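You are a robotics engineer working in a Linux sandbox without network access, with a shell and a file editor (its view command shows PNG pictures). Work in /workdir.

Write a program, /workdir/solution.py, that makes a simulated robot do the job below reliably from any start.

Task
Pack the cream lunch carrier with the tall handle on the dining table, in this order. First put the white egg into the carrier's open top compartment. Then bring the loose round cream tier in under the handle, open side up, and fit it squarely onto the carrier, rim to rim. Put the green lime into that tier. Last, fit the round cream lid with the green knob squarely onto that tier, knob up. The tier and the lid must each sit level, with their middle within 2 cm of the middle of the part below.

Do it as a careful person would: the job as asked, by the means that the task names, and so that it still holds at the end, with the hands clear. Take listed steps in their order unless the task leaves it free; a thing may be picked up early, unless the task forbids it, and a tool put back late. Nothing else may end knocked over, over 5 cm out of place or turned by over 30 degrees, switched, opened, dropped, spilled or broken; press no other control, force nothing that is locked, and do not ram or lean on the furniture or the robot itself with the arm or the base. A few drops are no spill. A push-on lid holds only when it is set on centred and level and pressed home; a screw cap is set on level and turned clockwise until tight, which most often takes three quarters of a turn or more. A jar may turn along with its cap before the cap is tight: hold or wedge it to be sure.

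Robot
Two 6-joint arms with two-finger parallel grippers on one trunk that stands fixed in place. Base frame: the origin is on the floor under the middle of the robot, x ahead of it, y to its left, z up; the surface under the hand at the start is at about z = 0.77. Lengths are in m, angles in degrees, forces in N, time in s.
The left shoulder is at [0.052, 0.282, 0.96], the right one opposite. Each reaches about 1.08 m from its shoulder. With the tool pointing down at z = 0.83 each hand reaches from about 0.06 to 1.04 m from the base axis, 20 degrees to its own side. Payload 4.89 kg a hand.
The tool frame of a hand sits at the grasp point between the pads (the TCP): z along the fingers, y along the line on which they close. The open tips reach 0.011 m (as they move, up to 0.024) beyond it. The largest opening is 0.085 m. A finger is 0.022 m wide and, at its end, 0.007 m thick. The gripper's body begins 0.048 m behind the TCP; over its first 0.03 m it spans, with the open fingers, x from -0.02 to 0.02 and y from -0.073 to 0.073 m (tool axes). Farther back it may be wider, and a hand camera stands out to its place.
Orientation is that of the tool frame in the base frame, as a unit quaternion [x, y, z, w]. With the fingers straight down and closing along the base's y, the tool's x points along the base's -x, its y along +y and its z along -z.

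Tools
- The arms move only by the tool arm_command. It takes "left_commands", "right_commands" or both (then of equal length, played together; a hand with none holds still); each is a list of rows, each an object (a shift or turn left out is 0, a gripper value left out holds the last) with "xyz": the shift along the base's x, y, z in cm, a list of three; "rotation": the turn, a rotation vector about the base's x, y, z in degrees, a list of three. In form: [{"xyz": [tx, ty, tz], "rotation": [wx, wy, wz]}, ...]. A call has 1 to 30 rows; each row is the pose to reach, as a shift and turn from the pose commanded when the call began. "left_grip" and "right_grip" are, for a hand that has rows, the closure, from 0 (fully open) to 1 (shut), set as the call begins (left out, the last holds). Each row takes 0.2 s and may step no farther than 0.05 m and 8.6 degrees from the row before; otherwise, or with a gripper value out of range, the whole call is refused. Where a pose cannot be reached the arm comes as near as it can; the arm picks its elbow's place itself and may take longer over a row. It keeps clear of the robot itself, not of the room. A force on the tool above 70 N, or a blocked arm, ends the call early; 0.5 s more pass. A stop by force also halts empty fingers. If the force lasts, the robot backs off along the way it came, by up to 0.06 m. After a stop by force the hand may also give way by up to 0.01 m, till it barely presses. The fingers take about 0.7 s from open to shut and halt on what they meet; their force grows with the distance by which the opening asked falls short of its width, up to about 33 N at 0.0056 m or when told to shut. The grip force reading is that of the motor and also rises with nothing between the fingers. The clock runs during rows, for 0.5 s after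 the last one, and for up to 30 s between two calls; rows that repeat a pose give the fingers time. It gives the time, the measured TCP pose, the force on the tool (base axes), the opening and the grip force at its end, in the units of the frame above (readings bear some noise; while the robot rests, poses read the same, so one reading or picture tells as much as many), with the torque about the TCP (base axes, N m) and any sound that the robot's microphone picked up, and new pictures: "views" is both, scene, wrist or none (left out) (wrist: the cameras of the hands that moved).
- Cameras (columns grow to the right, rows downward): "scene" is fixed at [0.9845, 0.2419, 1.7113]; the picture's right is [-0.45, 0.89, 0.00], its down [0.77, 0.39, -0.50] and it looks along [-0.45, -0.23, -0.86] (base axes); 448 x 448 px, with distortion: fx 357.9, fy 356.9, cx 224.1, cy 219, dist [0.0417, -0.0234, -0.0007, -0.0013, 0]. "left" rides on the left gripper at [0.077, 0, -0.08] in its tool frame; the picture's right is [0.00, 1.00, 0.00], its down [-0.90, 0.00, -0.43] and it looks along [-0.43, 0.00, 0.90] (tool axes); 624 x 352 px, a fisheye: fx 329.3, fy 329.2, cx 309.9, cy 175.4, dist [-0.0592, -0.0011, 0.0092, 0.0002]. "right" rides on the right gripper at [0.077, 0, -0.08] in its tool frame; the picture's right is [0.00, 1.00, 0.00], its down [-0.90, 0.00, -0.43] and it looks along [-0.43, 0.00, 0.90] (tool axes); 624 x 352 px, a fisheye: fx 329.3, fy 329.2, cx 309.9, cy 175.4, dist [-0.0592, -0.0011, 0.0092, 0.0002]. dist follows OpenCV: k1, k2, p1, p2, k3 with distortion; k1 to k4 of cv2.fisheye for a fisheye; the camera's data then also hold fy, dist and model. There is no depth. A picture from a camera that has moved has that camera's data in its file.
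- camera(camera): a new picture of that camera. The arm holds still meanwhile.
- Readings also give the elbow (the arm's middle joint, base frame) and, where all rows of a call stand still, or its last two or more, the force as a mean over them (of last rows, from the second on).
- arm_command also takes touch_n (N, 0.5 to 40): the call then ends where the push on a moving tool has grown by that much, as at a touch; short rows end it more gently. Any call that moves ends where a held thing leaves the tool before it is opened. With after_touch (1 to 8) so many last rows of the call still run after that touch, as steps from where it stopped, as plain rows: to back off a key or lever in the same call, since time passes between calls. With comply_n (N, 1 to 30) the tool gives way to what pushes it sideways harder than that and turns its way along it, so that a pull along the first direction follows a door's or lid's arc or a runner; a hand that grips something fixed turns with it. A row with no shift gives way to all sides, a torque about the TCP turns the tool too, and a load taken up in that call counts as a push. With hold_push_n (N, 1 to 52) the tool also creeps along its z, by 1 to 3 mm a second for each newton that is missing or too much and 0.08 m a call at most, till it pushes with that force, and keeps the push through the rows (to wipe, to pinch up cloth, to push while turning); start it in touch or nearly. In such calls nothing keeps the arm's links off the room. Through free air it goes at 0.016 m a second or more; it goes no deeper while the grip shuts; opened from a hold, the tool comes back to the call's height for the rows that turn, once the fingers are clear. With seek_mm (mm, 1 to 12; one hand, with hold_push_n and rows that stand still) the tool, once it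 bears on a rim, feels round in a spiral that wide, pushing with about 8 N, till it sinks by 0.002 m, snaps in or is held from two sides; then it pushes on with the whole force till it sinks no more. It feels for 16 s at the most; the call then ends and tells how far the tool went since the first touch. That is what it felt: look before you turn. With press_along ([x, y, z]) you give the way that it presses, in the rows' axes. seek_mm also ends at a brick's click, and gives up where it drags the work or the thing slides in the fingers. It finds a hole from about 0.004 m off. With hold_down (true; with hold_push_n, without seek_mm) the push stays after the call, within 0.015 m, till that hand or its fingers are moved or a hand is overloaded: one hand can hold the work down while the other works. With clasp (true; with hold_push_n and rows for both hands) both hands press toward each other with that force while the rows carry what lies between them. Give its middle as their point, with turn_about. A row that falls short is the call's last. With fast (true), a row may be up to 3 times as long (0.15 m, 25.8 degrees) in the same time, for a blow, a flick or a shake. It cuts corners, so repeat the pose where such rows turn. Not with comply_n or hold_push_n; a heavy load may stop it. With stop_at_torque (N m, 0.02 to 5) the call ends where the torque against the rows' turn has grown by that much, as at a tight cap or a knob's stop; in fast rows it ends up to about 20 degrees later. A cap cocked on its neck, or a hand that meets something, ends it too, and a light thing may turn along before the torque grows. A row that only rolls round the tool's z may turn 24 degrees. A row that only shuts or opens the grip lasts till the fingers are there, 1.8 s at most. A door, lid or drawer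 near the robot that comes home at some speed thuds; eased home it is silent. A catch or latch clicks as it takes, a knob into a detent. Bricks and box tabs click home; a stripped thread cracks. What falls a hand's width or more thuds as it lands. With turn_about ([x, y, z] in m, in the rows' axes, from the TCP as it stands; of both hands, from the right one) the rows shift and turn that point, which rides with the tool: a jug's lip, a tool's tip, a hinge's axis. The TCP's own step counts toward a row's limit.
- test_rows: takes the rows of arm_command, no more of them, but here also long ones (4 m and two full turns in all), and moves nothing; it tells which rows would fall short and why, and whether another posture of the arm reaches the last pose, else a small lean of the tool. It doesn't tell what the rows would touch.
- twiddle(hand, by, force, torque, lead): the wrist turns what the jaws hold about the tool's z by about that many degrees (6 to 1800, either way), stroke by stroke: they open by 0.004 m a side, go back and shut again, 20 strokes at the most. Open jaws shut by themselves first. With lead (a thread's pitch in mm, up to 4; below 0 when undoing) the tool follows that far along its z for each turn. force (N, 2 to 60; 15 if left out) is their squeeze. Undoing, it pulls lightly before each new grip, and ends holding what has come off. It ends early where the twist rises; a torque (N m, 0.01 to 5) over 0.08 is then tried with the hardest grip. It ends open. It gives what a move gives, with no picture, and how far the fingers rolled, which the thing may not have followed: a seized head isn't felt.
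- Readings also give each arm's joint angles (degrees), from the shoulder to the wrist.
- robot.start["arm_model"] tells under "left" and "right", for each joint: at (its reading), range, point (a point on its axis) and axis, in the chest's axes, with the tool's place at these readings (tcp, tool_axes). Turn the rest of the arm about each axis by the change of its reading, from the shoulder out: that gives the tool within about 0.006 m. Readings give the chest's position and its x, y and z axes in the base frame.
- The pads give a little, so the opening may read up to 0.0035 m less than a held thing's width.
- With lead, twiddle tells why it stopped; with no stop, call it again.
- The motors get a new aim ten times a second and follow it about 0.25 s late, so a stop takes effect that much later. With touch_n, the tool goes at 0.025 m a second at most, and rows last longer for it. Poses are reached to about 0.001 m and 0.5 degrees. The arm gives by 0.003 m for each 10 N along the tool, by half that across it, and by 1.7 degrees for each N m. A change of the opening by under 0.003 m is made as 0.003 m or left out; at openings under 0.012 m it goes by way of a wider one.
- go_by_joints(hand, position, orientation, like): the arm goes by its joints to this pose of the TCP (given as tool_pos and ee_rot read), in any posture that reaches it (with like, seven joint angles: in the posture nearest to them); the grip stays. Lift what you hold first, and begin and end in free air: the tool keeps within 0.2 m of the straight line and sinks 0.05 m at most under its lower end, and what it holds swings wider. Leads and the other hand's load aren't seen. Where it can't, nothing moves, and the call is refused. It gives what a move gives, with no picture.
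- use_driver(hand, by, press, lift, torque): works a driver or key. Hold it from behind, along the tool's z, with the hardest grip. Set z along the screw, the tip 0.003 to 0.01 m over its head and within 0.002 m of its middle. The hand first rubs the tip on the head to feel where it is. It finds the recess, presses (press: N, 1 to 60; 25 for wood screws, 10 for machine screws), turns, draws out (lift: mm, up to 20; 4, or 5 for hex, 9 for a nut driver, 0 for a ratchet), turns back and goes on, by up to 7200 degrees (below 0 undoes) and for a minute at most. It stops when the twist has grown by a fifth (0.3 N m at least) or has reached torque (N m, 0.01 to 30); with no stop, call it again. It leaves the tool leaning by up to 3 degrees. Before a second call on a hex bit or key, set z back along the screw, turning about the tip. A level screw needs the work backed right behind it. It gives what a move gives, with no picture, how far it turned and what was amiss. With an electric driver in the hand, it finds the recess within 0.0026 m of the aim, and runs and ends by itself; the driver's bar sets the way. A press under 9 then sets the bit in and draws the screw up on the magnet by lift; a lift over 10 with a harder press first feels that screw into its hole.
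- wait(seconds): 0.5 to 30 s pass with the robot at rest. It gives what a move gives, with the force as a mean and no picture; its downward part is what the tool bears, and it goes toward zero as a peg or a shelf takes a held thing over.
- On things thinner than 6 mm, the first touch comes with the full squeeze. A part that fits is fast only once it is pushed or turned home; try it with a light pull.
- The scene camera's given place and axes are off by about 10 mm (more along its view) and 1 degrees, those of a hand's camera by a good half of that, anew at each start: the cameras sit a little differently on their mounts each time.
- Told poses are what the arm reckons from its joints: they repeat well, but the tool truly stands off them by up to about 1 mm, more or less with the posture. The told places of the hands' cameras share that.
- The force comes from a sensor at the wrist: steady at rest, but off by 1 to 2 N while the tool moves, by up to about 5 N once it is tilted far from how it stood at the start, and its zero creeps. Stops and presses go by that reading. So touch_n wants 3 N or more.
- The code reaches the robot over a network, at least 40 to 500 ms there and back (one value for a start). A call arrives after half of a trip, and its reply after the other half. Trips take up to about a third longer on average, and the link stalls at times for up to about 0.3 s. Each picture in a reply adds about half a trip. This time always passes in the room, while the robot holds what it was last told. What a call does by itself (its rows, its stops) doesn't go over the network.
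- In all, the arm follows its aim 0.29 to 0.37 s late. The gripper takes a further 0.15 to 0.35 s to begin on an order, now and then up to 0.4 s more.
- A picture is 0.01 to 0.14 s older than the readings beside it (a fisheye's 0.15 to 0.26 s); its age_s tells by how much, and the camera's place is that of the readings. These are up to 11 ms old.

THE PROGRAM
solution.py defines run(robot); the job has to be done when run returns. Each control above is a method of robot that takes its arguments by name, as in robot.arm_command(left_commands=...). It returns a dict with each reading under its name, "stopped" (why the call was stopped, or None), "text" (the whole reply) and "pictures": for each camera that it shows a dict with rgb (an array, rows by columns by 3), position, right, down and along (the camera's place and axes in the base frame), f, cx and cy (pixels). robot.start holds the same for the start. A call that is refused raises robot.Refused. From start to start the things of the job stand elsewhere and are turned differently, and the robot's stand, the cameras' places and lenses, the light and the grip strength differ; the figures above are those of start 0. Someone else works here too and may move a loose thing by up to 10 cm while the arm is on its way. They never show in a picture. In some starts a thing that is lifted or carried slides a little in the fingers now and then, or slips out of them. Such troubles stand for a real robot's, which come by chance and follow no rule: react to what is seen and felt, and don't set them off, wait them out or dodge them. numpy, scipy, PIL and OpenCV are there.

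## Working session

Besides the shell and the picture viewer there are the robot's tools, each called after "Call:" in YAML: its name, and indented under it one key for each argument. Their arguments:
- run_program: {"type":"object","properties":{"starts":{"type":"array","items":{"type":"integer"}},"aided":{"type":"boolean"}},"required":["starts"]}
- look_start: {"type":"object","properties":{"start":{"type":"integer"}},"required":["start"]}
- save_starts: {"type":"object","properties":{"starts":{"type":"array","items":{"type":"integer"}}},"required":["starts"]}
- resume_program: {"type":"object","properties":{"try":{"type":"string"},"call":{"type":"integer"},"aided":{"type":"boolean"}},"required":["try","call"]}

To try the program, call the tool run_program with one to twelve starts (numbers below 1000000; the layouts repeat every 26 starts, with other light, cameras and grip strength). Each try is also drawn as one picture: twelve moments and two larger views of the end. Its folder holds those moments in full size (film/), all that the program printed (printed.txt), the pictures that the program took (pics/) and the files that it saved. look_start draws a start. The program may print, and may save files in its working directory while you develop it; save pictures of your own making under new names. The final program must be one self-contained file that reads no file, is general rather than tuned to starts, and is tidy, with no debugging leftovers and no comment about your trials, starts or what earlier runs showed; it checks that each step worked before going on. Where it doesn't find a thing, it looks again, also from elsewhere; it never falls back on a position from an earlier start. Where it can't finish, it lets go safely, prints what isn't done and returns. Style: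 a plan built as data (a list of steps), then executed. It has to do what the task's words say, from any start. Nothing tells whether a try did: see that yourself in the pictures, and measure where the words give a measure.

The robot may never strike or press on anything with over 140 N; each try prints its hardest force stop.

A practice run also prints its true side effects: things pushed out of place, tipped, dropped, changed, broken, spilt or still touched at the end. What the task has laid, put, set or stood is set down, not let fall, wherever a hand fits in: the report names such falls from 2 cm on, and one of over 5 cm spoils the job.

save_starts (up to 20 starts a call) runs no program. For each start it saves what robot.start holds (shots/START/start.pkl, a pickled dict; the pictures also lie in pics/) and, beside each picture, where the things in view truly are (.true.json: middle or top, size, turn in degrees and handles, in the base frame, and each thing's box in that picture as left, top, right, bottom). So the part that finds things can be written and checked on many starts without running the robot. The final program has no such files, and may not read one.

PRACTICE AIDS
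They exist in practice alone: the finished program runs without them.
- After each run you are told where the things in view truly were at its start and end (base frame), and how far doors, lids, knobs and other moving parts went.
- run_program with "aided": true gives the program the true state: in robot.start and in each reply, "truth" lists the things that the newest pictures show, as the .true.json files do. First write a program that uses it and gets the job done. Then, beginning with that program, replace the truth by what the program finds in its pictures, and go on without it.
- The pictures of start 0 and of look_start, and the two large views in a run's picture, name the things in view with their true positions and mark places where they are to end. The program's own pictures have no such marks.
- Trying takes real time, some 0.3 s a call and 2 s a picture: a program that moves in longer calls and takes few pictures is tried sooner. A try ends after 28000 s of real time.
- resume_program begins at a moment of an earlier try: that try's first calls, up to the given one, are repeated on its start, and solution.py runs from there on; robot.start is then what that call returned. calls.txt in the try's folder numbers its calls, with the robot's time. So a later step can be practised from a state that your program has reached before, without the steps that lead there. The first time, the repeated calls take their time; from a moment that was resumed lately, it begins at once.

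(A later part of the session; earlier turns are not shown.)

View /workdir/dev/m.png

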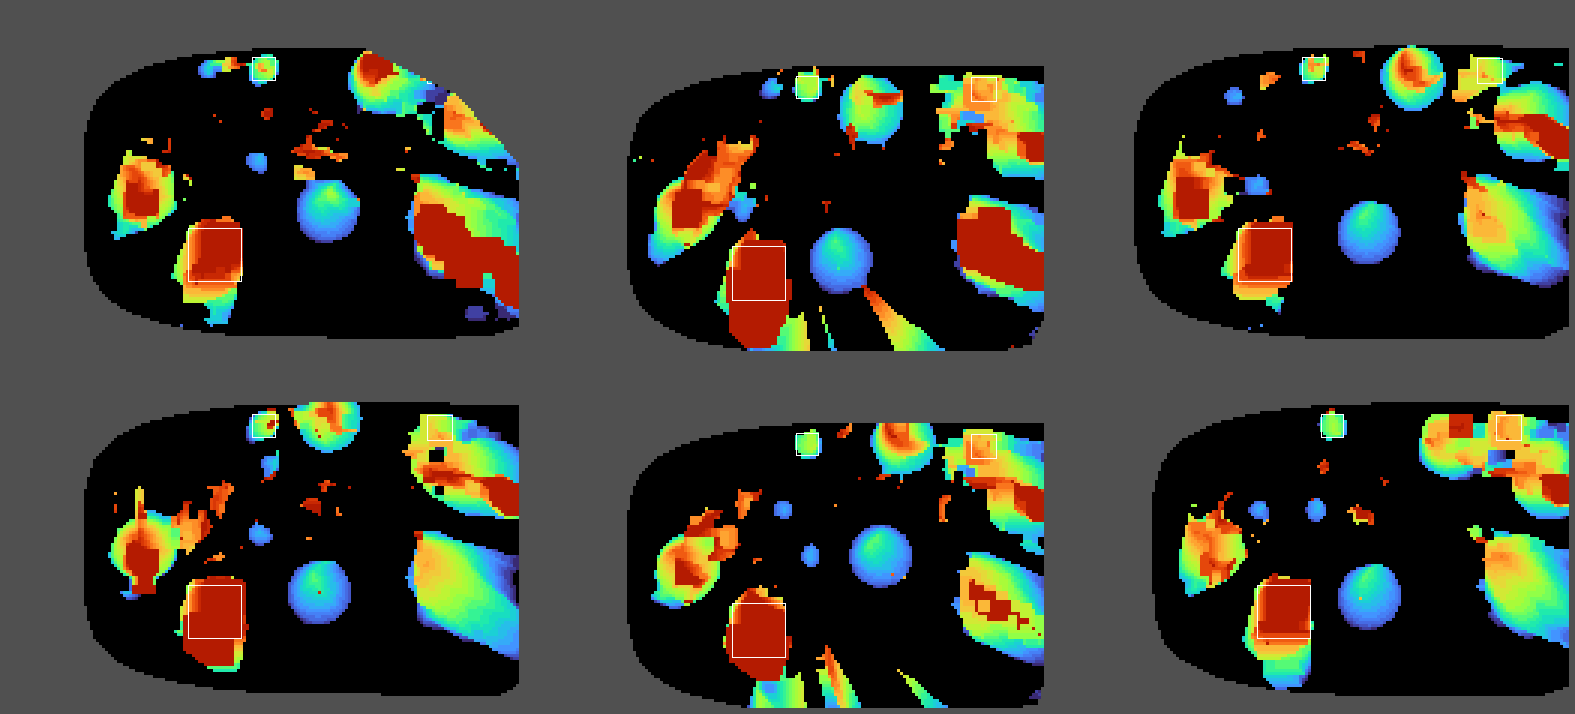

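View /workdir/dev/m1.png

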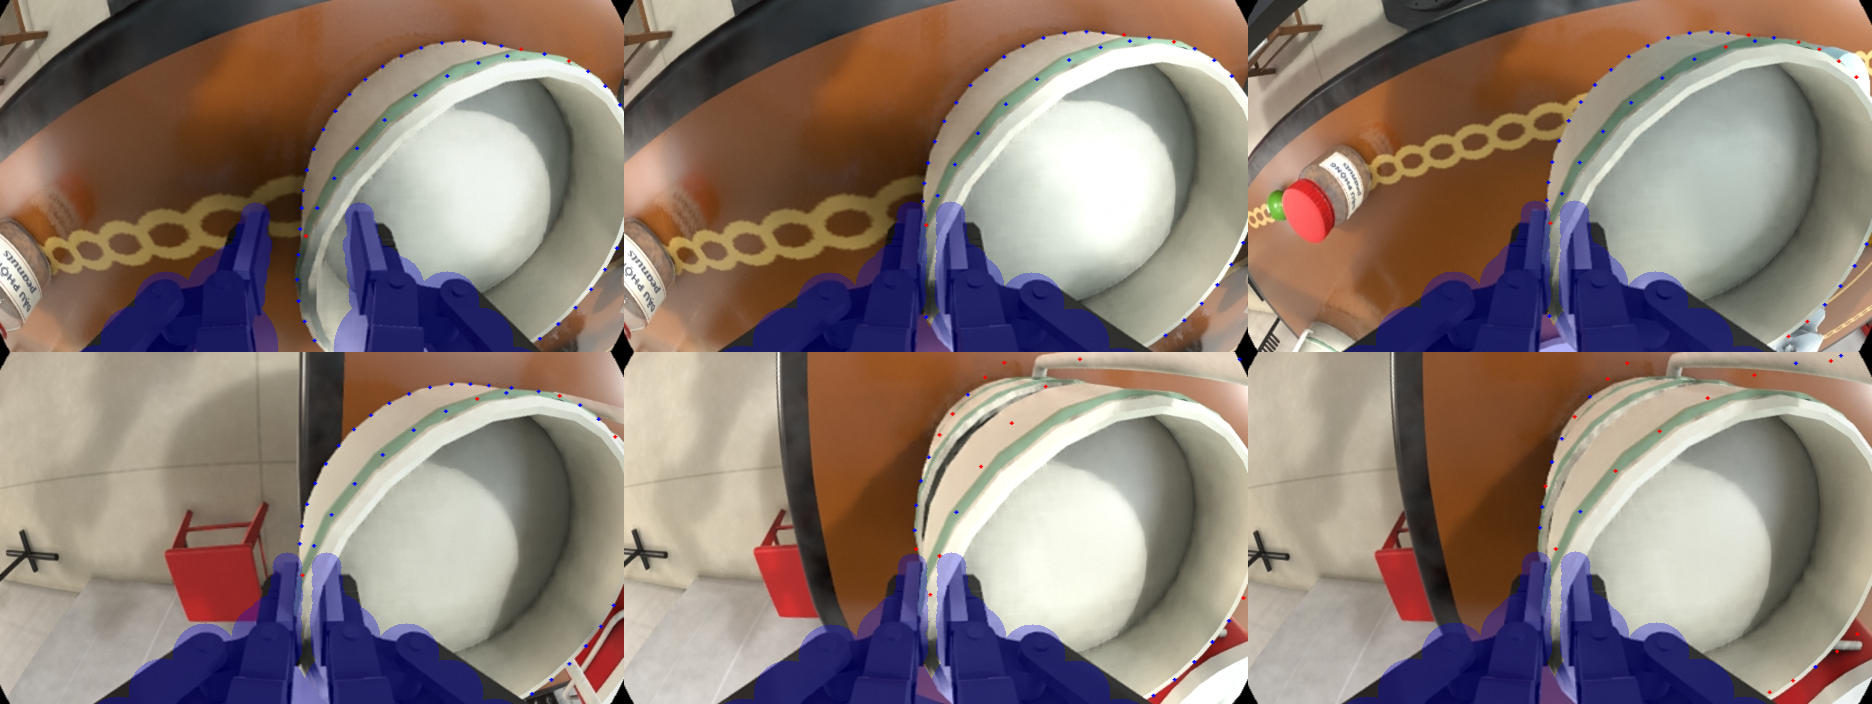

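```bash
cd /workdir; ls -la . dev dev/parts runs; cat dev/parts/a_base.py dev/parts/b_hand.py
```

```text
.:
total 32
drwxr-xr-x  7 agent agent 4096 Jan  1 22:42 .
drwxr-xr-x 22 root  root  4096 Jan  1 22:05 ..
drwxr-xr-x  3 agent agent 4096 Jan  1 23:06 dev
drwxr-xr-x  2 agent agent 4096 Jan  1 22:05 pics
drwxr-xr-x 10 agent agent 4096 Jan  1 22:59 runs
drwxr-xr-x 42 agent agent 4096 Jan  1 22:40 shots
-rw-r--r--  1 agent agent 2406 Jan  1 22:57 solution.py
drwxr-xr-x  3 agent agent 4096 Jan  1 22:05 start0

dev:
total 1908
drwxr-xr-x 3 agent agent    4096 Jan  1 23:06 .
drwxr-xr-x 7 agent agent    4096 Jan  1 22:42 ..
-rw-r--r-- 1 agent agent   21259 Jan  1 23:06 all.py
-rw-r--r-- 1 agent agent    4046 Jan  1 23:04 fitdims.py
-rw-r--r-- 1 agent agent    1694 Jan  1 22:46 head.py
-rw-r--r-- 1 agent agent    2771 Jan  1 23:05 lib.py
-rw-r--r-- 1 agent agent  195681 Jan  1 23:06 m.png
-rw-r--r-- 1 agent agent 1685948 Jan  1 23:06 m1.png
-rw-r--r-- 1 agent agent     641 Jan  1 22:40 mont.py
drwxr-xr-x 2 agent agent    4096 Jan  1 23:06 parts
-rw-r--r-- 1 agent agent    1417 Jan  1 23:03 t1.py
-rw-r--r-- 1 agent agent     316 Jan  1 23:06 t2.py
-rw-r--r-- 1 agent agent     724 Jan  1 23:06 t3.py
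-rw-r--r-- 1 agent agent     694 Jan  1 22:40 table.py

dev/parts:
total 36
drwxr-xr-x 2 agent agent  4096 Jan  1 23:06 .
drwxr-xr-x 3 agent agent  4096 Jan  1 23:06 ..
-rw-r--r-- 1 agent agent  2745 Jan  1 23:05 a_base.py
-rw-r--r-- 1 agent agent  1308 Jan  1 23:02 b_hand.py
-rw-r--r-- 1 agent agent 15155 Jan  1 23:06 c_see.py
-rw-r--r-- 1 agent agent  2051 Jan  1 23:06 d_world.py

runs:
total 40
drwxr-xr-x 10 agent agent 4096 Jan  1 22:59 .
drwxr-xr-x  7 agent agent 4096 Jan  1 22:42 ..
drwxr-xr-x  4 agent agent 4096 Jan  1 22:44 003_start0
drwxr-xr-x  4 agent agent 4096 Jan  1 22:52 004_start0
drwxr-xr-x  4 agent agent 4096 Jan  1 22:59 005_start104
drwxr-xr-x  4 agent agent 4096 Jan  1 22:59 005_start105
drwxr-xr-x  4 agent agent 4096 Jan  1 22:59 005_start106
drwxr-xr-x  4 agent agent 4096 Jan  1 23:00 005_start107
drwxr-xr-x  4 agent agent 4096 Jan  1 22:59 005_start108
drwxr-xr-x  4 agent agent 4096 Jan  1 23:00 005_start109
"""Pack the lunch carrier: egg, tier, lime, lid.

The things are found by fitting their shapes to the hand cameras' pictures.  Grasps and
ways are checked against a model of the arm and a map of what stands on the table.  All
that goes into the carrier is brought in from the side, under the handle.
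"""
from dataclasses import dataclass, field
from itertools import product

import cv2
import numpy as np
from scipy import ndimage
from scipy.spatial.transform import Rotation

# Sizes in metres.  Heights within a thing count from its foot.
TABLE = 0.77
TIER_RADIUS, TIER_BORE, TIER_HEIGHT, TIER_FLOOR, TIER_FOOT = 0.078, 0.072, 0.059, 0.010, 0.005
BASE_HEIGHT = 0.054
POST_OFFSET, BAR_HEIGHT, ROD_RADIUS = 0.0915, 0.2625, 0.0045
LID_RADIUS, LID_PLUG, KNOB_RADIUS, KNOB_FOOT, KNOB_TOP = 0.079, 0.006, 0.0112, 0.031, 0.045
EGG_HALF = np.array([0.0288, 0.0214, 0.0193])
LIME_HALF = np.array([0.0211, 0.0211, 0.0186])
FULL_OPENING = 0.085
UP = np.array([0.0, 0.0, 1.0])


class Setback(Exception):
    """A move or a check didn't come out as meant."""


# ------------------------------------------------------------------ geometry

def unit(v):
    return v / np.maximum(np.linalg.norm(v, axis=-1, keepdims=True), 1e-12)


def turn(rotvec):
    return Rotation.from_rotvec(rotvec).as_matrix()


def heading(degrees):
    return np.array([np.cos(np.radians(degrees)), np.sin(np.radians(degrees)), 0.0])


def bearing(v):
    return np.degrees(np.arctan2(v[..., 1], v[..., 0]))


def wrap(degrees):
    return (degrees + 180.0) % 360.0 - 180.0


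@dataclass
class Pose:
    """A place and axes (as columns)."""
    at: np.ndarray
    axes: np.ndarray = field(default_factory=lambda: np.eye(3))

    def __call__(self, points):
        return points @ self.axes.T + self.at

    def __matmul__(self, other):
        return Pose(self(other.at), self.axes @ other.axes)

    def inverse(self):
        return Pose(-self.at @ self.axes, self.axes.T)

    def nudged(self, change):
        return Pose(self.at + change[:3], turn(change[3:]) @ self.axes)

    @property
    def yaw(self):
        return bearing(self.axes[:, 0])

    @property
    def tilt(self):
        return np.degrees(np.arccos(np.clip(self.axes[2, 2], -1.0, 1.0)))


def upright(at, yaw=0.0):
    return Pose(np.array(at, float), turn(np.radians(yaw) * UP))


def ring(radius, height, count=48):
    a = np.arange(count) * 2 * np.pi / count
    return np.column_stack([radius * np.cos(a), radius * np.sin(a), np.full(count, height)])


def lathe(profile, count=48):
    return np.vstack([ring(radius, height, count) for radius, height in profile])


def ovoid(half):
    a = np.radians(np.arange(-85, 86, 10))
    return lathe(zip(np.cos(a), np.sin(a)), 32) * half + half[2] * UP


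# ------------------------------------------------------------------ the hand's shape

def finger_reach(opening):
    """How far the finger tips stand out beyond the TCP."""
    return -0.0332 + np.sqrt(0.0575 ** 2 - (opening / 2 - 0.0055) ** 2)


def hand_balls(opening):
    """Balls (x, y, z, radius; tool axes) that fill the hand: first the pads, then the rest."""
    tip, side = finger_reach(opening), opening / 2
    knuckle = np.array([side + 0.025, tip - 0.051])
    crank = np.array([0.055 + 0.08 * opening, tip - 0.099])
    pads, links = [], []
    for s, x in product((-1, 1), (-1, 1)):
        pads += [(0.007 * x, s * (side + 0.0035), tip - back, 0.004) for back in (0.004, 0.013, 0.022)]
        links += [(0.006 * x, s * (side + 0.006), tip - 0.034, 0.007),
                  (0.011 * x, s * (side + 0.007), tip - 0.047, 0.008),
                  (0.008 * x, s * (side * 0.6 + 0.010), tip - 0.066, 0.012)]
        links += [(0.006 * x, s * y, z, 0.008) for y, z in np.linspace(knuckle, crank, 4)]
    body = [(0, y, z, 0.021) for y in (-0.024, 0, 0.024) for z in (-0.070, -0.088)]
    body += [(0, 0, z, 0.041) for z in (-0.120, -0.145, -0.170, -0.195)]
    camera = [(0.083, 0, -0.092, 0.025), (0.052, 0, -0.108, 0.012)]
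    return np.array(pads + links + body + camera)


PAD_BALLS = 12
```

```bash
cd /workdir; cat dev/parts/c_see.py
```

```text
# ------------------------------------------------------------------ pictures and shapes

class View:
    """One picture.  `mount` is the error of the camera's told place, shared by its pictures."""

    def __init__(self, picture, mount, tool, opening):
        self.lens, self.mount, self.tool, self.opening = picture, mount, tool, opening
        self.told = Pose(np.array(picture["position"]),
                         np.column_stack([picture[k] for k in ("right", "down", "along")]))
        rgb = cv2.GaussianBlur(picture["rgb"].astype(np.float32), (0, 0), 0.7)
        red, green, blue = cv2.split(rgb)
        bright = max(float(np.percentile(red, 70)), 60.0)
        hue = (green + blue) / (2 * red + 20)
        wood = ((blue < 0.56 * red) & (green > 0.40 * red) & (green < 0.88 * red)
                & (green > 1.2 * blue) & (red > 0.2 * bright))
        self.layers = {
            "cream": (green + blue - red) / (1.6 * bright),
            "cream hue": np.clip((hue - 0.5) / 0.3, 0, 1) * np.clip(green / (0.25 * bright) - 1, 0, 1),
            "green": (green - red) / (0.5 * bright),
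            "green hue": np.clip(((green - red) / (green + red + 20) + 0.02) / 0.1, 0, 1),
            "lime hue": np.clip((green - np.maximum(red, 1.3 * blue)) / (green + 20) / 0.15, 0, 1),
            "wood": cv2.erode(wood.astype(np.float32), np.ones((3, 3))),
        }
        self.mask_fingers()

    def mask_fingers(self):
        """Mark the part of the picture that the hand's own fingers leave open."""
        mask = self.layers["open"] = np.ones(self.lens["rgb"].shape[:2], np.float32)
        balls = hand_balls(self.opening)
        balls = balls[balls[:, 2] > -0.065]
        places = self.tool(balls[:, :3])
        radii = (balls[:, 3] + 0.002) * self.lens["f"] / np.linalg.norm(places - self.eye, axis=1)
        for (u, v), radius in zip(self.project(places), radii):
            cv2.circle(mask, (int(u), int(v)), int(radius), 0.0, -1)

    def frame(self, mount=None):
        mount = self.mount if mount is None else mount
        return self.told @ Pose(mount[:3], turn(mount[3:]))

    @property
    def eye(self):
        return self.frame().at

    def project(self, points, mount=None):
        local = self.frame(mount).inverse()(points)
        side = np.hypot(local[..., 0], local[..., 1]) + 1e-9
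        angle = np.minimum(np.arctan2(side, local[..., 2]), 1.4)
        k, a2 = self.lens["dist"], angle * angle
        scale = angle * (1 + a2 * (k[0] + a2 * (k[1] + a2 * (k[2] + a2 * k[3])))) / side
        return (local[..., :2] * scale[..., None] * (self.lens["f"], self.lens["fy"])
                + (self.lens["cx"], self.lens["cy"]))

    def sample(self, layer, pixels):
        """A layer's values at a table of pixels; 0 outside the picture."""
        return cv2.remap(self.layers[layer], pixels.astype(np.float32), None, cv2.INTER_LINEAR)

    def shows(self, pixels, border=4):
        rows, columns = self.layers["open"].shape
        inside = np.all((pixels > border) & (pixels < (columns - border, rows - border)), axis=-1)
        return inside & (self.sample("open", pixels[None])[0] > 0.5)


@dataclass
class Outline:
    """The silhouette of a convex part, brighter in `layer` than what lies around it."""
    cloud: np.ndarray
    layer: str
    hue: str
    count: int = 48
    above: float = -1.0

    def lines(self, eye):
        ray = unit(self.cloud.mean(0) - eye)
        across = unit(np.cross(ray, (0.31, 0.53, 0.05)))
        rays = self.cloud - eye
        flat = rays @ np.column_stack([across, np.cross(ray, across)]) / (rays @ ray)[:, None]
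        order = cv2.convexHull(flat.astype(np.float32) * 100, returnPoints=False)[:, 0]
        order = np.append(order, order[0])
        way = np.append(0, np.cumsum(np.linalg.norm(np.diff(unit(rays[order]), axis=0), axis=1)))
        stops = (np.arange(self.count) + 0.5) / self.count * way[-1]
        points, ahead, behind = (
            np.column_stack([np.interp((stops + shift) % way[-1], way, c) for c in self.cloud[order].T])
            for shift in (0.0, way[-1] / 100, -way[-1] / 100))
        keep = points[:, 2] > self.above
        return points[keep], unit(ahead - behind)[keep]

    def evidence(self, profile, scale, rough):
        """The step from inside to outside along each profile."""
        step = profile(self.hue if rough else self.layer, -1.25) - profile(self.hue if rough else self.layer, 1.25)
        return step if rough else step * np.clip(profile(self.hue, -2.0) * 2, 0, 1)


@dataclass
class Stripe:
    """A narrow band; one that runs `round_wall` shows only on the side of the camera."""
    points: np.ndarray
    along: np.ndarray
    half_width: float
    layer: str
    round_wall: bool = False

    def lines(self, eye):
        keep = np.ones(len(self.points), bool)
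        if self.round_wall:
            keep = np.sum(unit(eye - self.points) * unit(self.points * (1, 1, 0)), axis=1) > 0.1
        return self.points[keep], self.along[keep]

    def evidence(self, profile, scale, rough):
        """How far the band stands out from both of its sides along each profile."""
        half = self.half_width * scale
        left = profile(self.layer, -0.5 * half) - profile(self.layer, -half - 1.5)
        right = profile(self.layer, 0.5 * half) - profile(self.layer, half + 1.5)
        return np.sqrt(np.maximum(left, 0) * np.maximum(right, 0))


def green_band(height):
    points = ring(0.0778, height)
    return Stripe(points, np.cross(UP, unit(points * (1, 1, 0))), 0.0022, "green", round_wall=True)


def handle_rods():
    heights, spans = np.linspace(0.09, 0.245, 12), np.linspace(-0.075, 0.075, 12)
    posts = [(s * POST_OFFSET, 0, z) for s in (-1, 1) for z in heights]
    bar = [(x, 0, BAR_HEIGHT) for x in spans]
    return Stripe(np.array(posts + bar), np.array([UP] * len(posts) + [heading(0)] * len(bar)),
                  ROD_RADIUS, "cream")


@dataclass
class Shape:
    """How a thing looks: its features, the first being its main outline."""
    name: str
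    features: list
    radius: float
    height: float
    yaws: tuple = (0.0,)


TIER_WALL, TIER_TOP = 0.0774, [(0.0785, 0.056), (0.0770, 0.0603)]
TIER_CLOUD = lathe([(TIER_WALL, TIER_FOOT)] + TIER_TOP)
LID_CLOUD = lathe([(0.0783, LID_PLUG), (0.0783, 0.0177), (0.045, 0.028), (KNOB_RADIUS, KNOB_FOOT)])
KNOB = Outline(lathe([(KNOB_RADIUS, KNOB_FOOT), (KNOB_RADIUS, KNOB_TOP - 0.001)], 24), "green", "green hue", 16)
COMPARTMENT_FOOT = BASE_HEIGHT - TIER_FOOT
CARRIER_CLOUD = np.vstack([ring(TIER_WALL, 0.0), lathe(TIER_TOP) + COMPARTMENT_FOOT * UP])

EGG = Shape("egg", [Outline(ovoid(EGG_HALF), "cream", "cream hue", 32)], 0.024, 0.039, (0.0, 60.0, 120.0))
LIME = Shape("lime", [Outline(ovoid(LIME_HALF), "green", "lime hue", 32)], 0.021, 0.038)
TIER = Shape("tier", [Outline(TIER_CLOUD, "cream", "cream hue"), green_band(0.054)], TIER_RADIUS, TIER_HEIGHT)
LID = Shape("lid", [Outline(LID_CLOUD, "cream", "cream hue"), KNOB], LID_RADIUS, 0.03)
CARRIER = Shape("carrier", [Outline(CARRIER_CLOUD, "cream", "cream hue"), green_band(0.049),
                            green_band(COMPARTMENT_FOOT + 0.054)], TIER_RADIUS, 0.108)
HANDLE = Shape("handle", [handle_rods()], POST_OFFSET, BAR_HEIGHT)


# ------------------------------------------------------------------ fitting shapes to pictures

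STANDING = np.array([0.05, 0.05, 1e-5, 1e-5, 1e-5, 1e-5])
TURNED = np.array([0.05, 0.05, 1e-5, 1e-5, 1e-5, 1.0])
ANYHOW = np.array([0.02, 0.02, 0.02, 0.2, 0.2, 1e-5])


@dataclass
class Edges:
    """Points of a shape, and where in one picture they were seen."""
    view: View
    points: np.ndarray
    seen: np.ndarray
    normals: np.ndarray
    weights: np.ndarray
    features: np.ndarray

    def misses(self, pose, mount=None):
        return np.sum((self.view.project(pose(self.points), mount) - self.seen) * self.normals, axis=1)


def find_edges(shape, pose, view, reach):
    """Search across each of the shape's lines, `reach` metres to either side."""
    eye = pose.inverse()(view.eye)
    found = []
    for index, feature in enumerate(shape.features):
        points, along = feature.lines(eye)
        if not len(points):
            continue
        pixels = view.project(pose(points))
        keep = view.shows(pixels)
        if not keep.any():
            continue
        points, along, pixels = points[keep], along[keep], pixels[keep]
        normals = unit(view.project(pose(points + 1e-4 * along)) - pixels) @ np.array([[0, 1], [-1, 0]])
        if isinstance(feature, Outline):
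            inward = view.project(pose(points + 0.01 * (feature.cloud.mean(0) - points))) - pixels
            normals *= -np.sign(np.sum(normals * inward, axis=1))[:, None]
        scale = view.lens["f"] / np.linalg.norm(points - eye, axis=1)[:, None]
        offsets = np.linspace(-1, 1, 33) * np.maximum(reach * scale, 2.0)

        def profile(layer, shift):
            return view.sample(layer, pixels[:, None] + (offsets + shift)[..., None] * normals[:, None])

        evidence = feature.evidence(profile, scale, rough=reach > 0.004)
        best = np.argmax(evidence * (1 - 0.4 * np.linspace(-1, 1, 33) ** 2), axis=1)
        rows = np.arange(len(best))
        peak = evidence[rows, best]
        crest = np.maximum(evidence - 0.6 * peak[:, None], 0) * (np.abs(np.arange(33) - best[:, None]) <= 10)
        crest *= np.abs(offsets - offsets[rows, best][:, None]) < np.maximum(2.0, 0.002 * scale)
        offset = np.sum(crest * offsets, axis=1) / np.maximum(crest.sum(axis=1), 1e-9)
        weights = np.clip((peak - 0.04) / 0.08, 0, 1) * (best > 0) * (best < 32)
        found.append((points, pixels + offset[:, None] * normals, normals, weights, np.full(len(best), index)))
    return Edges(view, *map(np.concatenate, zip(*found))) if found else None


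@dataclass
class Sighting:
    """A shape's pose as some pictures give it; `slack` is how far it may be from `guess`."""
    shape: Shape
    pose: Pose
    views: list
    slack: np.ndarray
    guess: Pose = None
    edges: list = None

    def measure(self, reach):
        self.guess = self.guess or self.pose
        self.edges = [e for e in (find_edges(self.shape, self.pose, v, reach) for v in self.views) if e]

    def fit(self, widest=0.016):
        for reach in (r for r in (0.03, 0.016, 0.008, 0.005, 0.0035, 0.002) if r <= widest):
            self.measure(reach)
            adjust([self], reach)
        return self

    def support(self, feature=None):
        """The share of the lines in view at which an edge lies, and their number."""
        hits = [np.zeros(0)]
        for e in self.edges:
            tolerance = np.maximum(1.3, 0.0012 * e.view.lens["f"] / np.linalg.norm(e.view.eye - self.pose.at))
            hit = e.weights * (np.abs(e.misses(self.pose)) < tolerance)
            hits.append(hit if feature is None else hit[e.features == feature])
        hits = np.concatenate(hits)
        return hits.sum() / (len(hits) + 2), len(hits)


MOUNT_SLACK = np.array([0.005] * 3 + [0.01] * 3)


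def adjust(sightings, reach, mounts=()):
    """Robust least squares on the sightings' poses and, if given, the cameras' mounts."""
    steps = np.eye(6) * 1e-5
    size = 6 * (len(sightings) + len(mounts))
    for _ in range(3):
        normal, pull = np.zeros((size, size)), np.zeros(size)

        def hold(first, strayed, slack):
            columns = np.arange(first, first + 6)
            normal[columns, columns] += slack ** -2.0
            pull[columns] -= strayed * slack ** -2.0

        for k, mount in enumerate(mounts):
            hold(6 * k, mount, MOUNT_SLACK)
        for k, s in enumerate(sightings, len(mounts)):
            twist = Rotation.from_matrix(s.pose.axes @ s.guess.axes.T).as_rotvec()
            hold(6 * k, np.append(s.pose.at - s.guess.at, twist), s.slack)
            nudged = [s.pose.nudged(step) for step in steps]
            for e in s.edges:
                misses = e.misses(s.pose)
                slopes, columns = [e.misses(pose) for pose in nudged], list(range(6 * k, 6 * k + 6))
                for m, mount in enumerate(mounts):
                    if mount is e.view.mount:
                        slopes += [e.misses(s.pose, mount + step) for step in steps]
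                        columns += range(6 * m, 6 * m + 6)
                slopes = (np.array(slopes) - misses) / 1e-5
                spread = max(0.6, 0.3 * reach * e.view.lens["f"] / np.linalg.norm(e.view.eye - s.pose.at))
                weights = e.weights / (spread ** 2 + misses ** 2)
                normal[np.ix_(columns, columns)] += (slopes * weights) @ slopes.T
                pull[columns] -= slopes @ (weights * misses)
        changes = np.linalg.solve(normal, pull).reshape(-1, 6)
        for mount, change in zip(mounts, changes):
            mount += change
        for s, change in zip(sightings, changes[len(mounts):]):
            s.pose = s.pose.nudged(change)


def likely_places(shape, views, low, high, foot, count):
    """The places within a box at which the pictures agree on a patch of the shape's colour and size."""
    cell = 0.004
    rim = shape.radius + 0.02
    xs, ys = (np.arange(a - rim, b + rim, cell) for a, b in zip(low, high))
    plane = np.stack(np.broadcast_arrays(xs[:, None], ys, foot + shape.height / 2), axis=-1)
    colour, cover = 0.0, 0.0
    for view in views:
        pixels = view.project(plane)
        shown = view.sample("open", pixels)
        colour = colour + shown * view.sample(shape.features[0].hue, pixels)
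        cover = cover + shown
    colour = (colour / np.maximum(cover, 0.5)).astype(np.float32)
    cover = np.minimum(cover, 1).astype(np.float32)
    span = np.arange(-round(rim / cell), round(rim / cell) + 1) * cell
    distance = np.hypot(span[:, None], span)

    def mean(zone):
        zone = zone.astype(np.float32) / zone.sum()
        return cv2.filter2D(colour, -1, zone) / np.maximum(cv2.filter2D(cover, -1, zone), 0.5)

    score = mean(distance < shape.radius) - 0.7 * mean((distance > shape.radius + 0.004) & (distance < rim))
    peaks = np.argwhere((score == ndimage.maximum_filter(score, 11)) & (score > 0.2))
    peaks = sorted(peaks, key=lambda p: -score[tuple(p)])[:count]
    return [np.array([xs[i], ys[j], foot]) for i, j in peaks]


def spot(shape, views, low, high, foot=TABLE, count=6):
    """Sightings of an upright shape within a box, the best supported first."""
    sightings = []
    for at in likely_places(shape, views, low, high, foot, count):
        slack = TURNED if len(shape.yaws) > 1 else STANDING
        tries = [Sighting(shape, upright(at, yaw), views, slack).fit(0.4 * shape.radius) for yaw in shape.yaws]
        sightings.append(max(tries, key=merit))
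    return sorted(sightings, key=merit, reverse=True)


def merit(sighting):
    """How well a sighting is borne out: its outline has to be, and its marks where in view."""
    shares = [sighting.support(k) for k in range(len(sighting.shape.features))]
    outline, lines = shares[0]
    marks = [share for share, count in shares[1:] if count >= 6]
    return outline * min(1.0, lines / 16) * (0.4 + 0.6 * min(1.0, 1.5 * np.mean(marks)) if marks else 1.0)
```

```bash
cd /workdir; cat dev/parts/d_world.py dev/lib.py dev/head.py dev/mont.py; cat dev/t1.py dev/t2.py dev/t3.py
```

```text
# ------------------------------------------------------------------ what stands on the table

CELL = 0.008
GRID_X, GRID_Y = np.arange(0.2, 1.15, CELL), np.arange(-0.65, 0.75, CELL)
TALLEST = 0.23


def cells_of(points):
    """The map's indices under these points."""
    return tuple(np.clip(np.rint((points[..., k] - grid[0]) / CELL).astype(int), 0, len(grid) - 1)
                 for k, grid in enumerate((GRID_X, GRID_Y)))


def carve(views):
    """The table's area and the heights of what is on it: space is empty where wood shows through."""
    levels = np.arange(0, TALLEST, CELL)
    space = np.stack(np.broadcast_arrays(GRID_X[:, None], GRID_Y, TABLE + levels[:, None, None]), axis=-1)
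    pixels = [v.project(space).reshape(-1, len(GRID_Y), 2) for v in views]
    solid = ~np.any([v.sample("wood", p) > 0.9 for v, p in zip(views, pixels)], axis=0).reshape(space.shape[:3])
    patches, count = ndimage.label(ndimage.binary_opening(~solid[0], iterations=2))
    if not count:
        raise Setback("the table isn't seen")
    bare = patches == 1 + np.argmax(np.bincount(patches.ravel())[1:])
    border = cv2.convexHull(np.argwhere(bare)[:, ::-1].astype(np.int32))
    area = ndimage.binary_erosion(cv2.fillConvexPoly(np.zeros(bare.shape, np.uint8), border, 1), iterations=2)

    # Overhangs and things with see-through sides count where they hide bare table from several sides.
    witnesses = 0
    for view, p in zip(views, pixels):
        rays = space - view.eye
        behind = view.eye + rays * ((TABLE - view.eye[2]) / np.minimum(rays[..., 2:], -1e-3))
        witnesses = witnesses + bare[cells_of(behind)] * (view.sample("open", p) > 0.9).reshape(solid.shape)
    tops = (levels + CELL)[:, None, None]
    standing = np.cumprod(solid, axis=0).sum(axis=0) * CELL * area
    beside = ndimage.grey_dilation(ndimage.grey_opening(standing, 2), 7)
    counted = solid & ((tops <= beside) | (witnesses >= 3))
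    heights = np.maximum(standing, (counted * tops).max(axis=0)) * area
    return area, ndimage.grey_closing(heights, 3)


import glob,pickle,sys,types,time,cv2,numpy as np
sys.path.insert(0,'/workdir/dev')
from mont import mont
src=''.join(open(f).read() for f in sorted(glob.glob('/workdir/dev/parts/*.py')))
S=types.ModuleType('S'); sys.modules['S']=S
open('/workdir/dev/all.py','w').write(src)
exec(compile(src,'/workdir/dev/all.py','exec'),S.__dict__)
from scipy.spatial.transform import Rotation as Rot
np.set_printoptions(precision=4,suppress=True,linewidth=170)
def mkview(l,mounts):
    c,pic,st,tr=l[:4]
    tool=S.Pose(np.array(st[c+'_tool_pos']),Rot.from_quat(st[c+'_ee_rot']).as_matrix())
    return S.View(pic,mounts[c],tool,st[c+'_grip_width'])
NAMES={'egg':'duck egg','lime':'lime','tier':'lunch carrier tier','lid':'lunch carrier lid','carrier':'lunch carrier'}
def truth(L):
    T={}
    for l in L:
        for t in l[3] or []:
            if 'centre' not in t: continue
            n=t['name']
            if n=='lunch carrier tier' and abs(t['centre'][2]-0.848)<0.003: n='comp'
            T[n]=t
    return T
def draw(view,sightings,scale=1):
    im=cv2.resize(view.lens['rgb'][:,:,::-1].copy(),None,fx=scale,fy=scale,interpolation=cv2.INTER_CUBIC)
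    m=cv2.resize(view.layers['open'],None,fx=scale,fy=scale)<0.5
    im[m]=im[m]*0.7+np.array([70,0,0])
    for s in sightings:
        for e in s.edges or []:
            if e.view is not view: continue
            px=view.project(s.pose(e.points)); ms=e.misses(s.pose)
            for p,q,w,mi in zip(px,e.seen,e.weights,ms):
                cv2.circle(im,tuple(np.round(((p+.5)*scale-.5)*16).astype(int)),20,(255,0,0) if w>0.3 and abs(mi)<1.5 else (0,0,255),-1,cv2.LINE_AA,4)
    return im
def calibrated(f,sel=None):
    L=pickle.load(open(f,'rb')); T=truth(L); mounts={c:np.zeros(6) for c in('left','right')}
    V=[mkview(l,mounts) for l in (L[3:] if sel is None else [L[i] for i in sel]) if l[0]!='scene']
    ss=[S.Sighting(sh,S.upright(T[NAMES[sh.name]]['centre'][:2]+[0.77],T['duck egg']['yaw'] if sh.name=='egg' else T['lunch carrier']['yaw']),V,S.STANDING) for sh in (S.CARRIER,S.TIER,S.LID,S.EGG,S.LIME,)]
    for r in (0.016,0.012,0.008,0.005,0.0035,0.002):
        for s in ss: s.measure(r)
        S.adjust(ss,r,list(mounts.values()))
    for v in V: v.mask_fingers()
    return L,T,mounts,V,ss
def hmap(h,x0,y0,cell,T=None,s=3):
    im=cv2.applyColorMap(np.clip(h/0.25*255,0,255).astype(np.uint8),cv2.COLORMAP_TURBO); im[h<=0]=0
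    im=cv2.resize(im,None,fx=s,fy=s,interpolation=cv2.INTER_NEAREST)
    for k,t in (T or {}).items():
        if 'lid' in k and 'lunch' not in k:
            c=np.array(t['centre'][:2]); d=np.array(t['size'][:2])/2
            a,b=[tuple((((q-(x0,y0))/cell+.5)*s)[::-1].astype(int).tolist()) for q in (c-d,c+d)]
            cv2.rectangle(im,a,b,(255,255,255),1)
    return im
import numpy as np, pickle
from scipy.spatial.transform import Rotation as Rot, Slerp
def ori(az, tilt=0, roll=0):
    R0=np.diag([-1.,1,-1])
    return Rot.from_euler('z',az,degrees=True).as_matrix()@Rot.from_euler('y',-tilt,degrees=True).as_matrix()@R0@Rot.from_euler('z',roll,degrees=True).as_matrix()
class B:
    def __init__(s,r): s.r=r; s.st=dict(r.start); s.log=[]
    def pose(s,h): return np.array(s.st[h+'_tool_pos']),Rot.from_quat(s.st[h+'_ee_rot']).as_matrix()
    def up(s,d):
        s.st.update(d); return d
    def move(s,h,p,R,grip=None,**k):
        while True:
            p0,R0=s.pose(h); dp=np.array(p)-p0; w=Rot.from_matrix(R@R0.T).as_rotvec(degrees=True)
            n=max(1,int(np.ceil(max(np.linalg.norm(dp)/0.04,np.linalg.norm(w)/8))))
            rows=[{'xyz':list(dp*100*i/n),'rotation':list(w*i/n)} for i in range(1,n+1)][:29]
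            rows.append(rows[-1])
            a={h+'_commands':rows}
            if grip is not None: a[h+'_grip']=grip
            d=s.up(s.r.arm_command(**a,**k))
            if n<=29 or d['stopped']: break
        p1,R1=s.pose(h)
        print(h,'err',np.round((p1-p)*1000,1),round(np.degrees(Rot.from_matrix(R@R1.T).magnitude()),2),d['stopped'],s.st[h+'_joint angles'],s.st[h+'_ft_force'],d['time_s'])
        return d
    def snap(s,c):
        d=s.r.camera(camera=c); s.log.append((c,d['pictures'][c],{k:v for k,v in s.st.items() if k not in('pictures','text')},d.get('truth'))); return d
    def look(s,h,target,az,elev,dist):
        R=ori(az,90-elev-25.5)
        along=R@np.array([-.43,0,.9]); along/=np.linalg.norm(along)
        p=np.array(target)-dist*along-R@np.array([.077,0,-.08])
        s.move(h,p,R); return s.snap(h)
import pickle,sys,cv2,numpy as np
def mont(ims,cols):
    h=max(i.shape[0] for i in ims); w=max(i.shape[1] for i in ims)
    rows=(len(ims)+cols-1)//cols
    M=np.zeros((rows*h,cols*w,3),np.uint8)
    for k,i in enumerate(ims):
        M[k//cols*h:k//cols*h+i.shape[0],k%cols*w:k%cols*w+i.shape[1]]=i
    return M
if __name__=='__main__':
    cam=sys.argv[1]; cols=int(sys.argv[2]); ims=[]
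    for s in sys.argv[3:]:
        d=pickle.load(open(f'shots/{s}/start.pkl','rb'))
        im=d['pictures'][cam]['rgb'][:,:,::-1].copy()
        cv2.putText(im,s,(5,20),0,0.7,(0,255,255),2); ims.append(im)
    cv2.imwrite('dev/m.png',mont(ims,cols))
from lib import *
ALL=[]
for f in sorted(glob.glob('/workdir/runs/005*/log.pkl')):
    L=pickle.load(open(f,'rb')); T=truth(L); mounts={c:np.zeros(6) for c in('left','right')}
    V=[mkview(l,mounts) for l in L[3:] if l[0]!='scene']
    print(f[-12:],end=' '); best=[]
    for sh in (S.CARRIER,S.TIER,S.LID,S.EGG,S.LIME):
        ss=S.spot(sh,V,(0.28,-0.5),(1.0,0.55)); c=np.array(T[NAMES[sh.name]]['centre'][:2])
        best.append(min(ss,key=lambda s:np.linalg.norm(s.pose.at[:2]-c)))
    for r in (0.012,0.008,0.005,0.0035,0.002,0.002):
        for s in best: s.measure(r)
        S.adjust(best,r,list(mounts.values()))
    print('   mounts',np.round(mounts['left']*1000,1),np.round(mounts['right']*1000,1))
    for s in best:
        ss=S.spot(s.shape,V,(0.28,-0.5),(1.0,0.55)); c=np.array(T[NAMES[s.shape.name]]['centre'][:2])
        bias=[round(float(np.mean(np.concatenate([(-e.misses(s.pose)*np.linalg.norm(e.view.eye-s.pose(e.points),axis=1)/0.329)[(e.features==k)&(e.weights>.5)&(abs(e.misses(s.pose))<1.5)] for e in s.edges]))),2) for k in range(len(s.shape.features))]
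        print('    ',s.shape.name,np.round((s.pose.at[:2]-c)*1000,1),[round(float(s.support(k)[0]),2) for k in range(len(s.shape.features))],bias,[(round(float(S.merit(s)),2),int(np.linalg.norm(s.pose.at[:2]-c)*1000)) for s in ss[:3]])
    if '106' in f: cv2.imwrite('m.png',mont([draw(v,best,1.5) for v in (V[0],V[3],V[4],V[6])],2))
from lib import *
A=[]
for n,f in enumerate(sorted(glob.glob('/workdir/runs/005*/log.pkl'))):
    L,T,mounts,V,ss=calibrated(f)
    area,h=S.carve(V); im=hmap(h,S.GRID_X[0],S.GRID_Y[0],S.CELL,T); im[cv2.resize(area.astype(np.uint8),None,fx=3,fy=3,interpolation=0)==0]=80; A.append(im)
cv2.imwrite('m.png',mont(A,3))
from lib import *
L=pickle.load(open('/workdir/runs/004_start0/log.pkl','rb'))
mounts={'left':np.array([3.6,1.9,3.7,-8.1,-1.1,-5.9])/1000,'right':np.array([0.9,4,-7.2,-11.3,-1.7,3.2])/1000}
ims=[]
for i in (12,13,14,18,20,22):
    v=mkview(L[i],mounts)
    t=[t for t in L[i][3] if t['name']=='lunch carrier tier' and 'centre' in t and t['yaw'] not in(180,-180)][0]
    tp=np.array(t['centre'])-[0,0,0.0295]
    for d in ([0.006,0,0.005],[-.008,0.002,-.006]):
        s=S.Sighting(S.TIER,S.upright(tp+d),[v],S.ANYHOW).fit(0.016)
        print(i,np.round((s.pose.at-tp)*1000,1),np.round(np.degrees(s.pose.axes[:2,2]),1),[np.round(s.support(k),2) for k in (0,1)])
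    ims.append(draw(v,[s]))
cv2.imwrite('m1.png',mont(ims,3))
```

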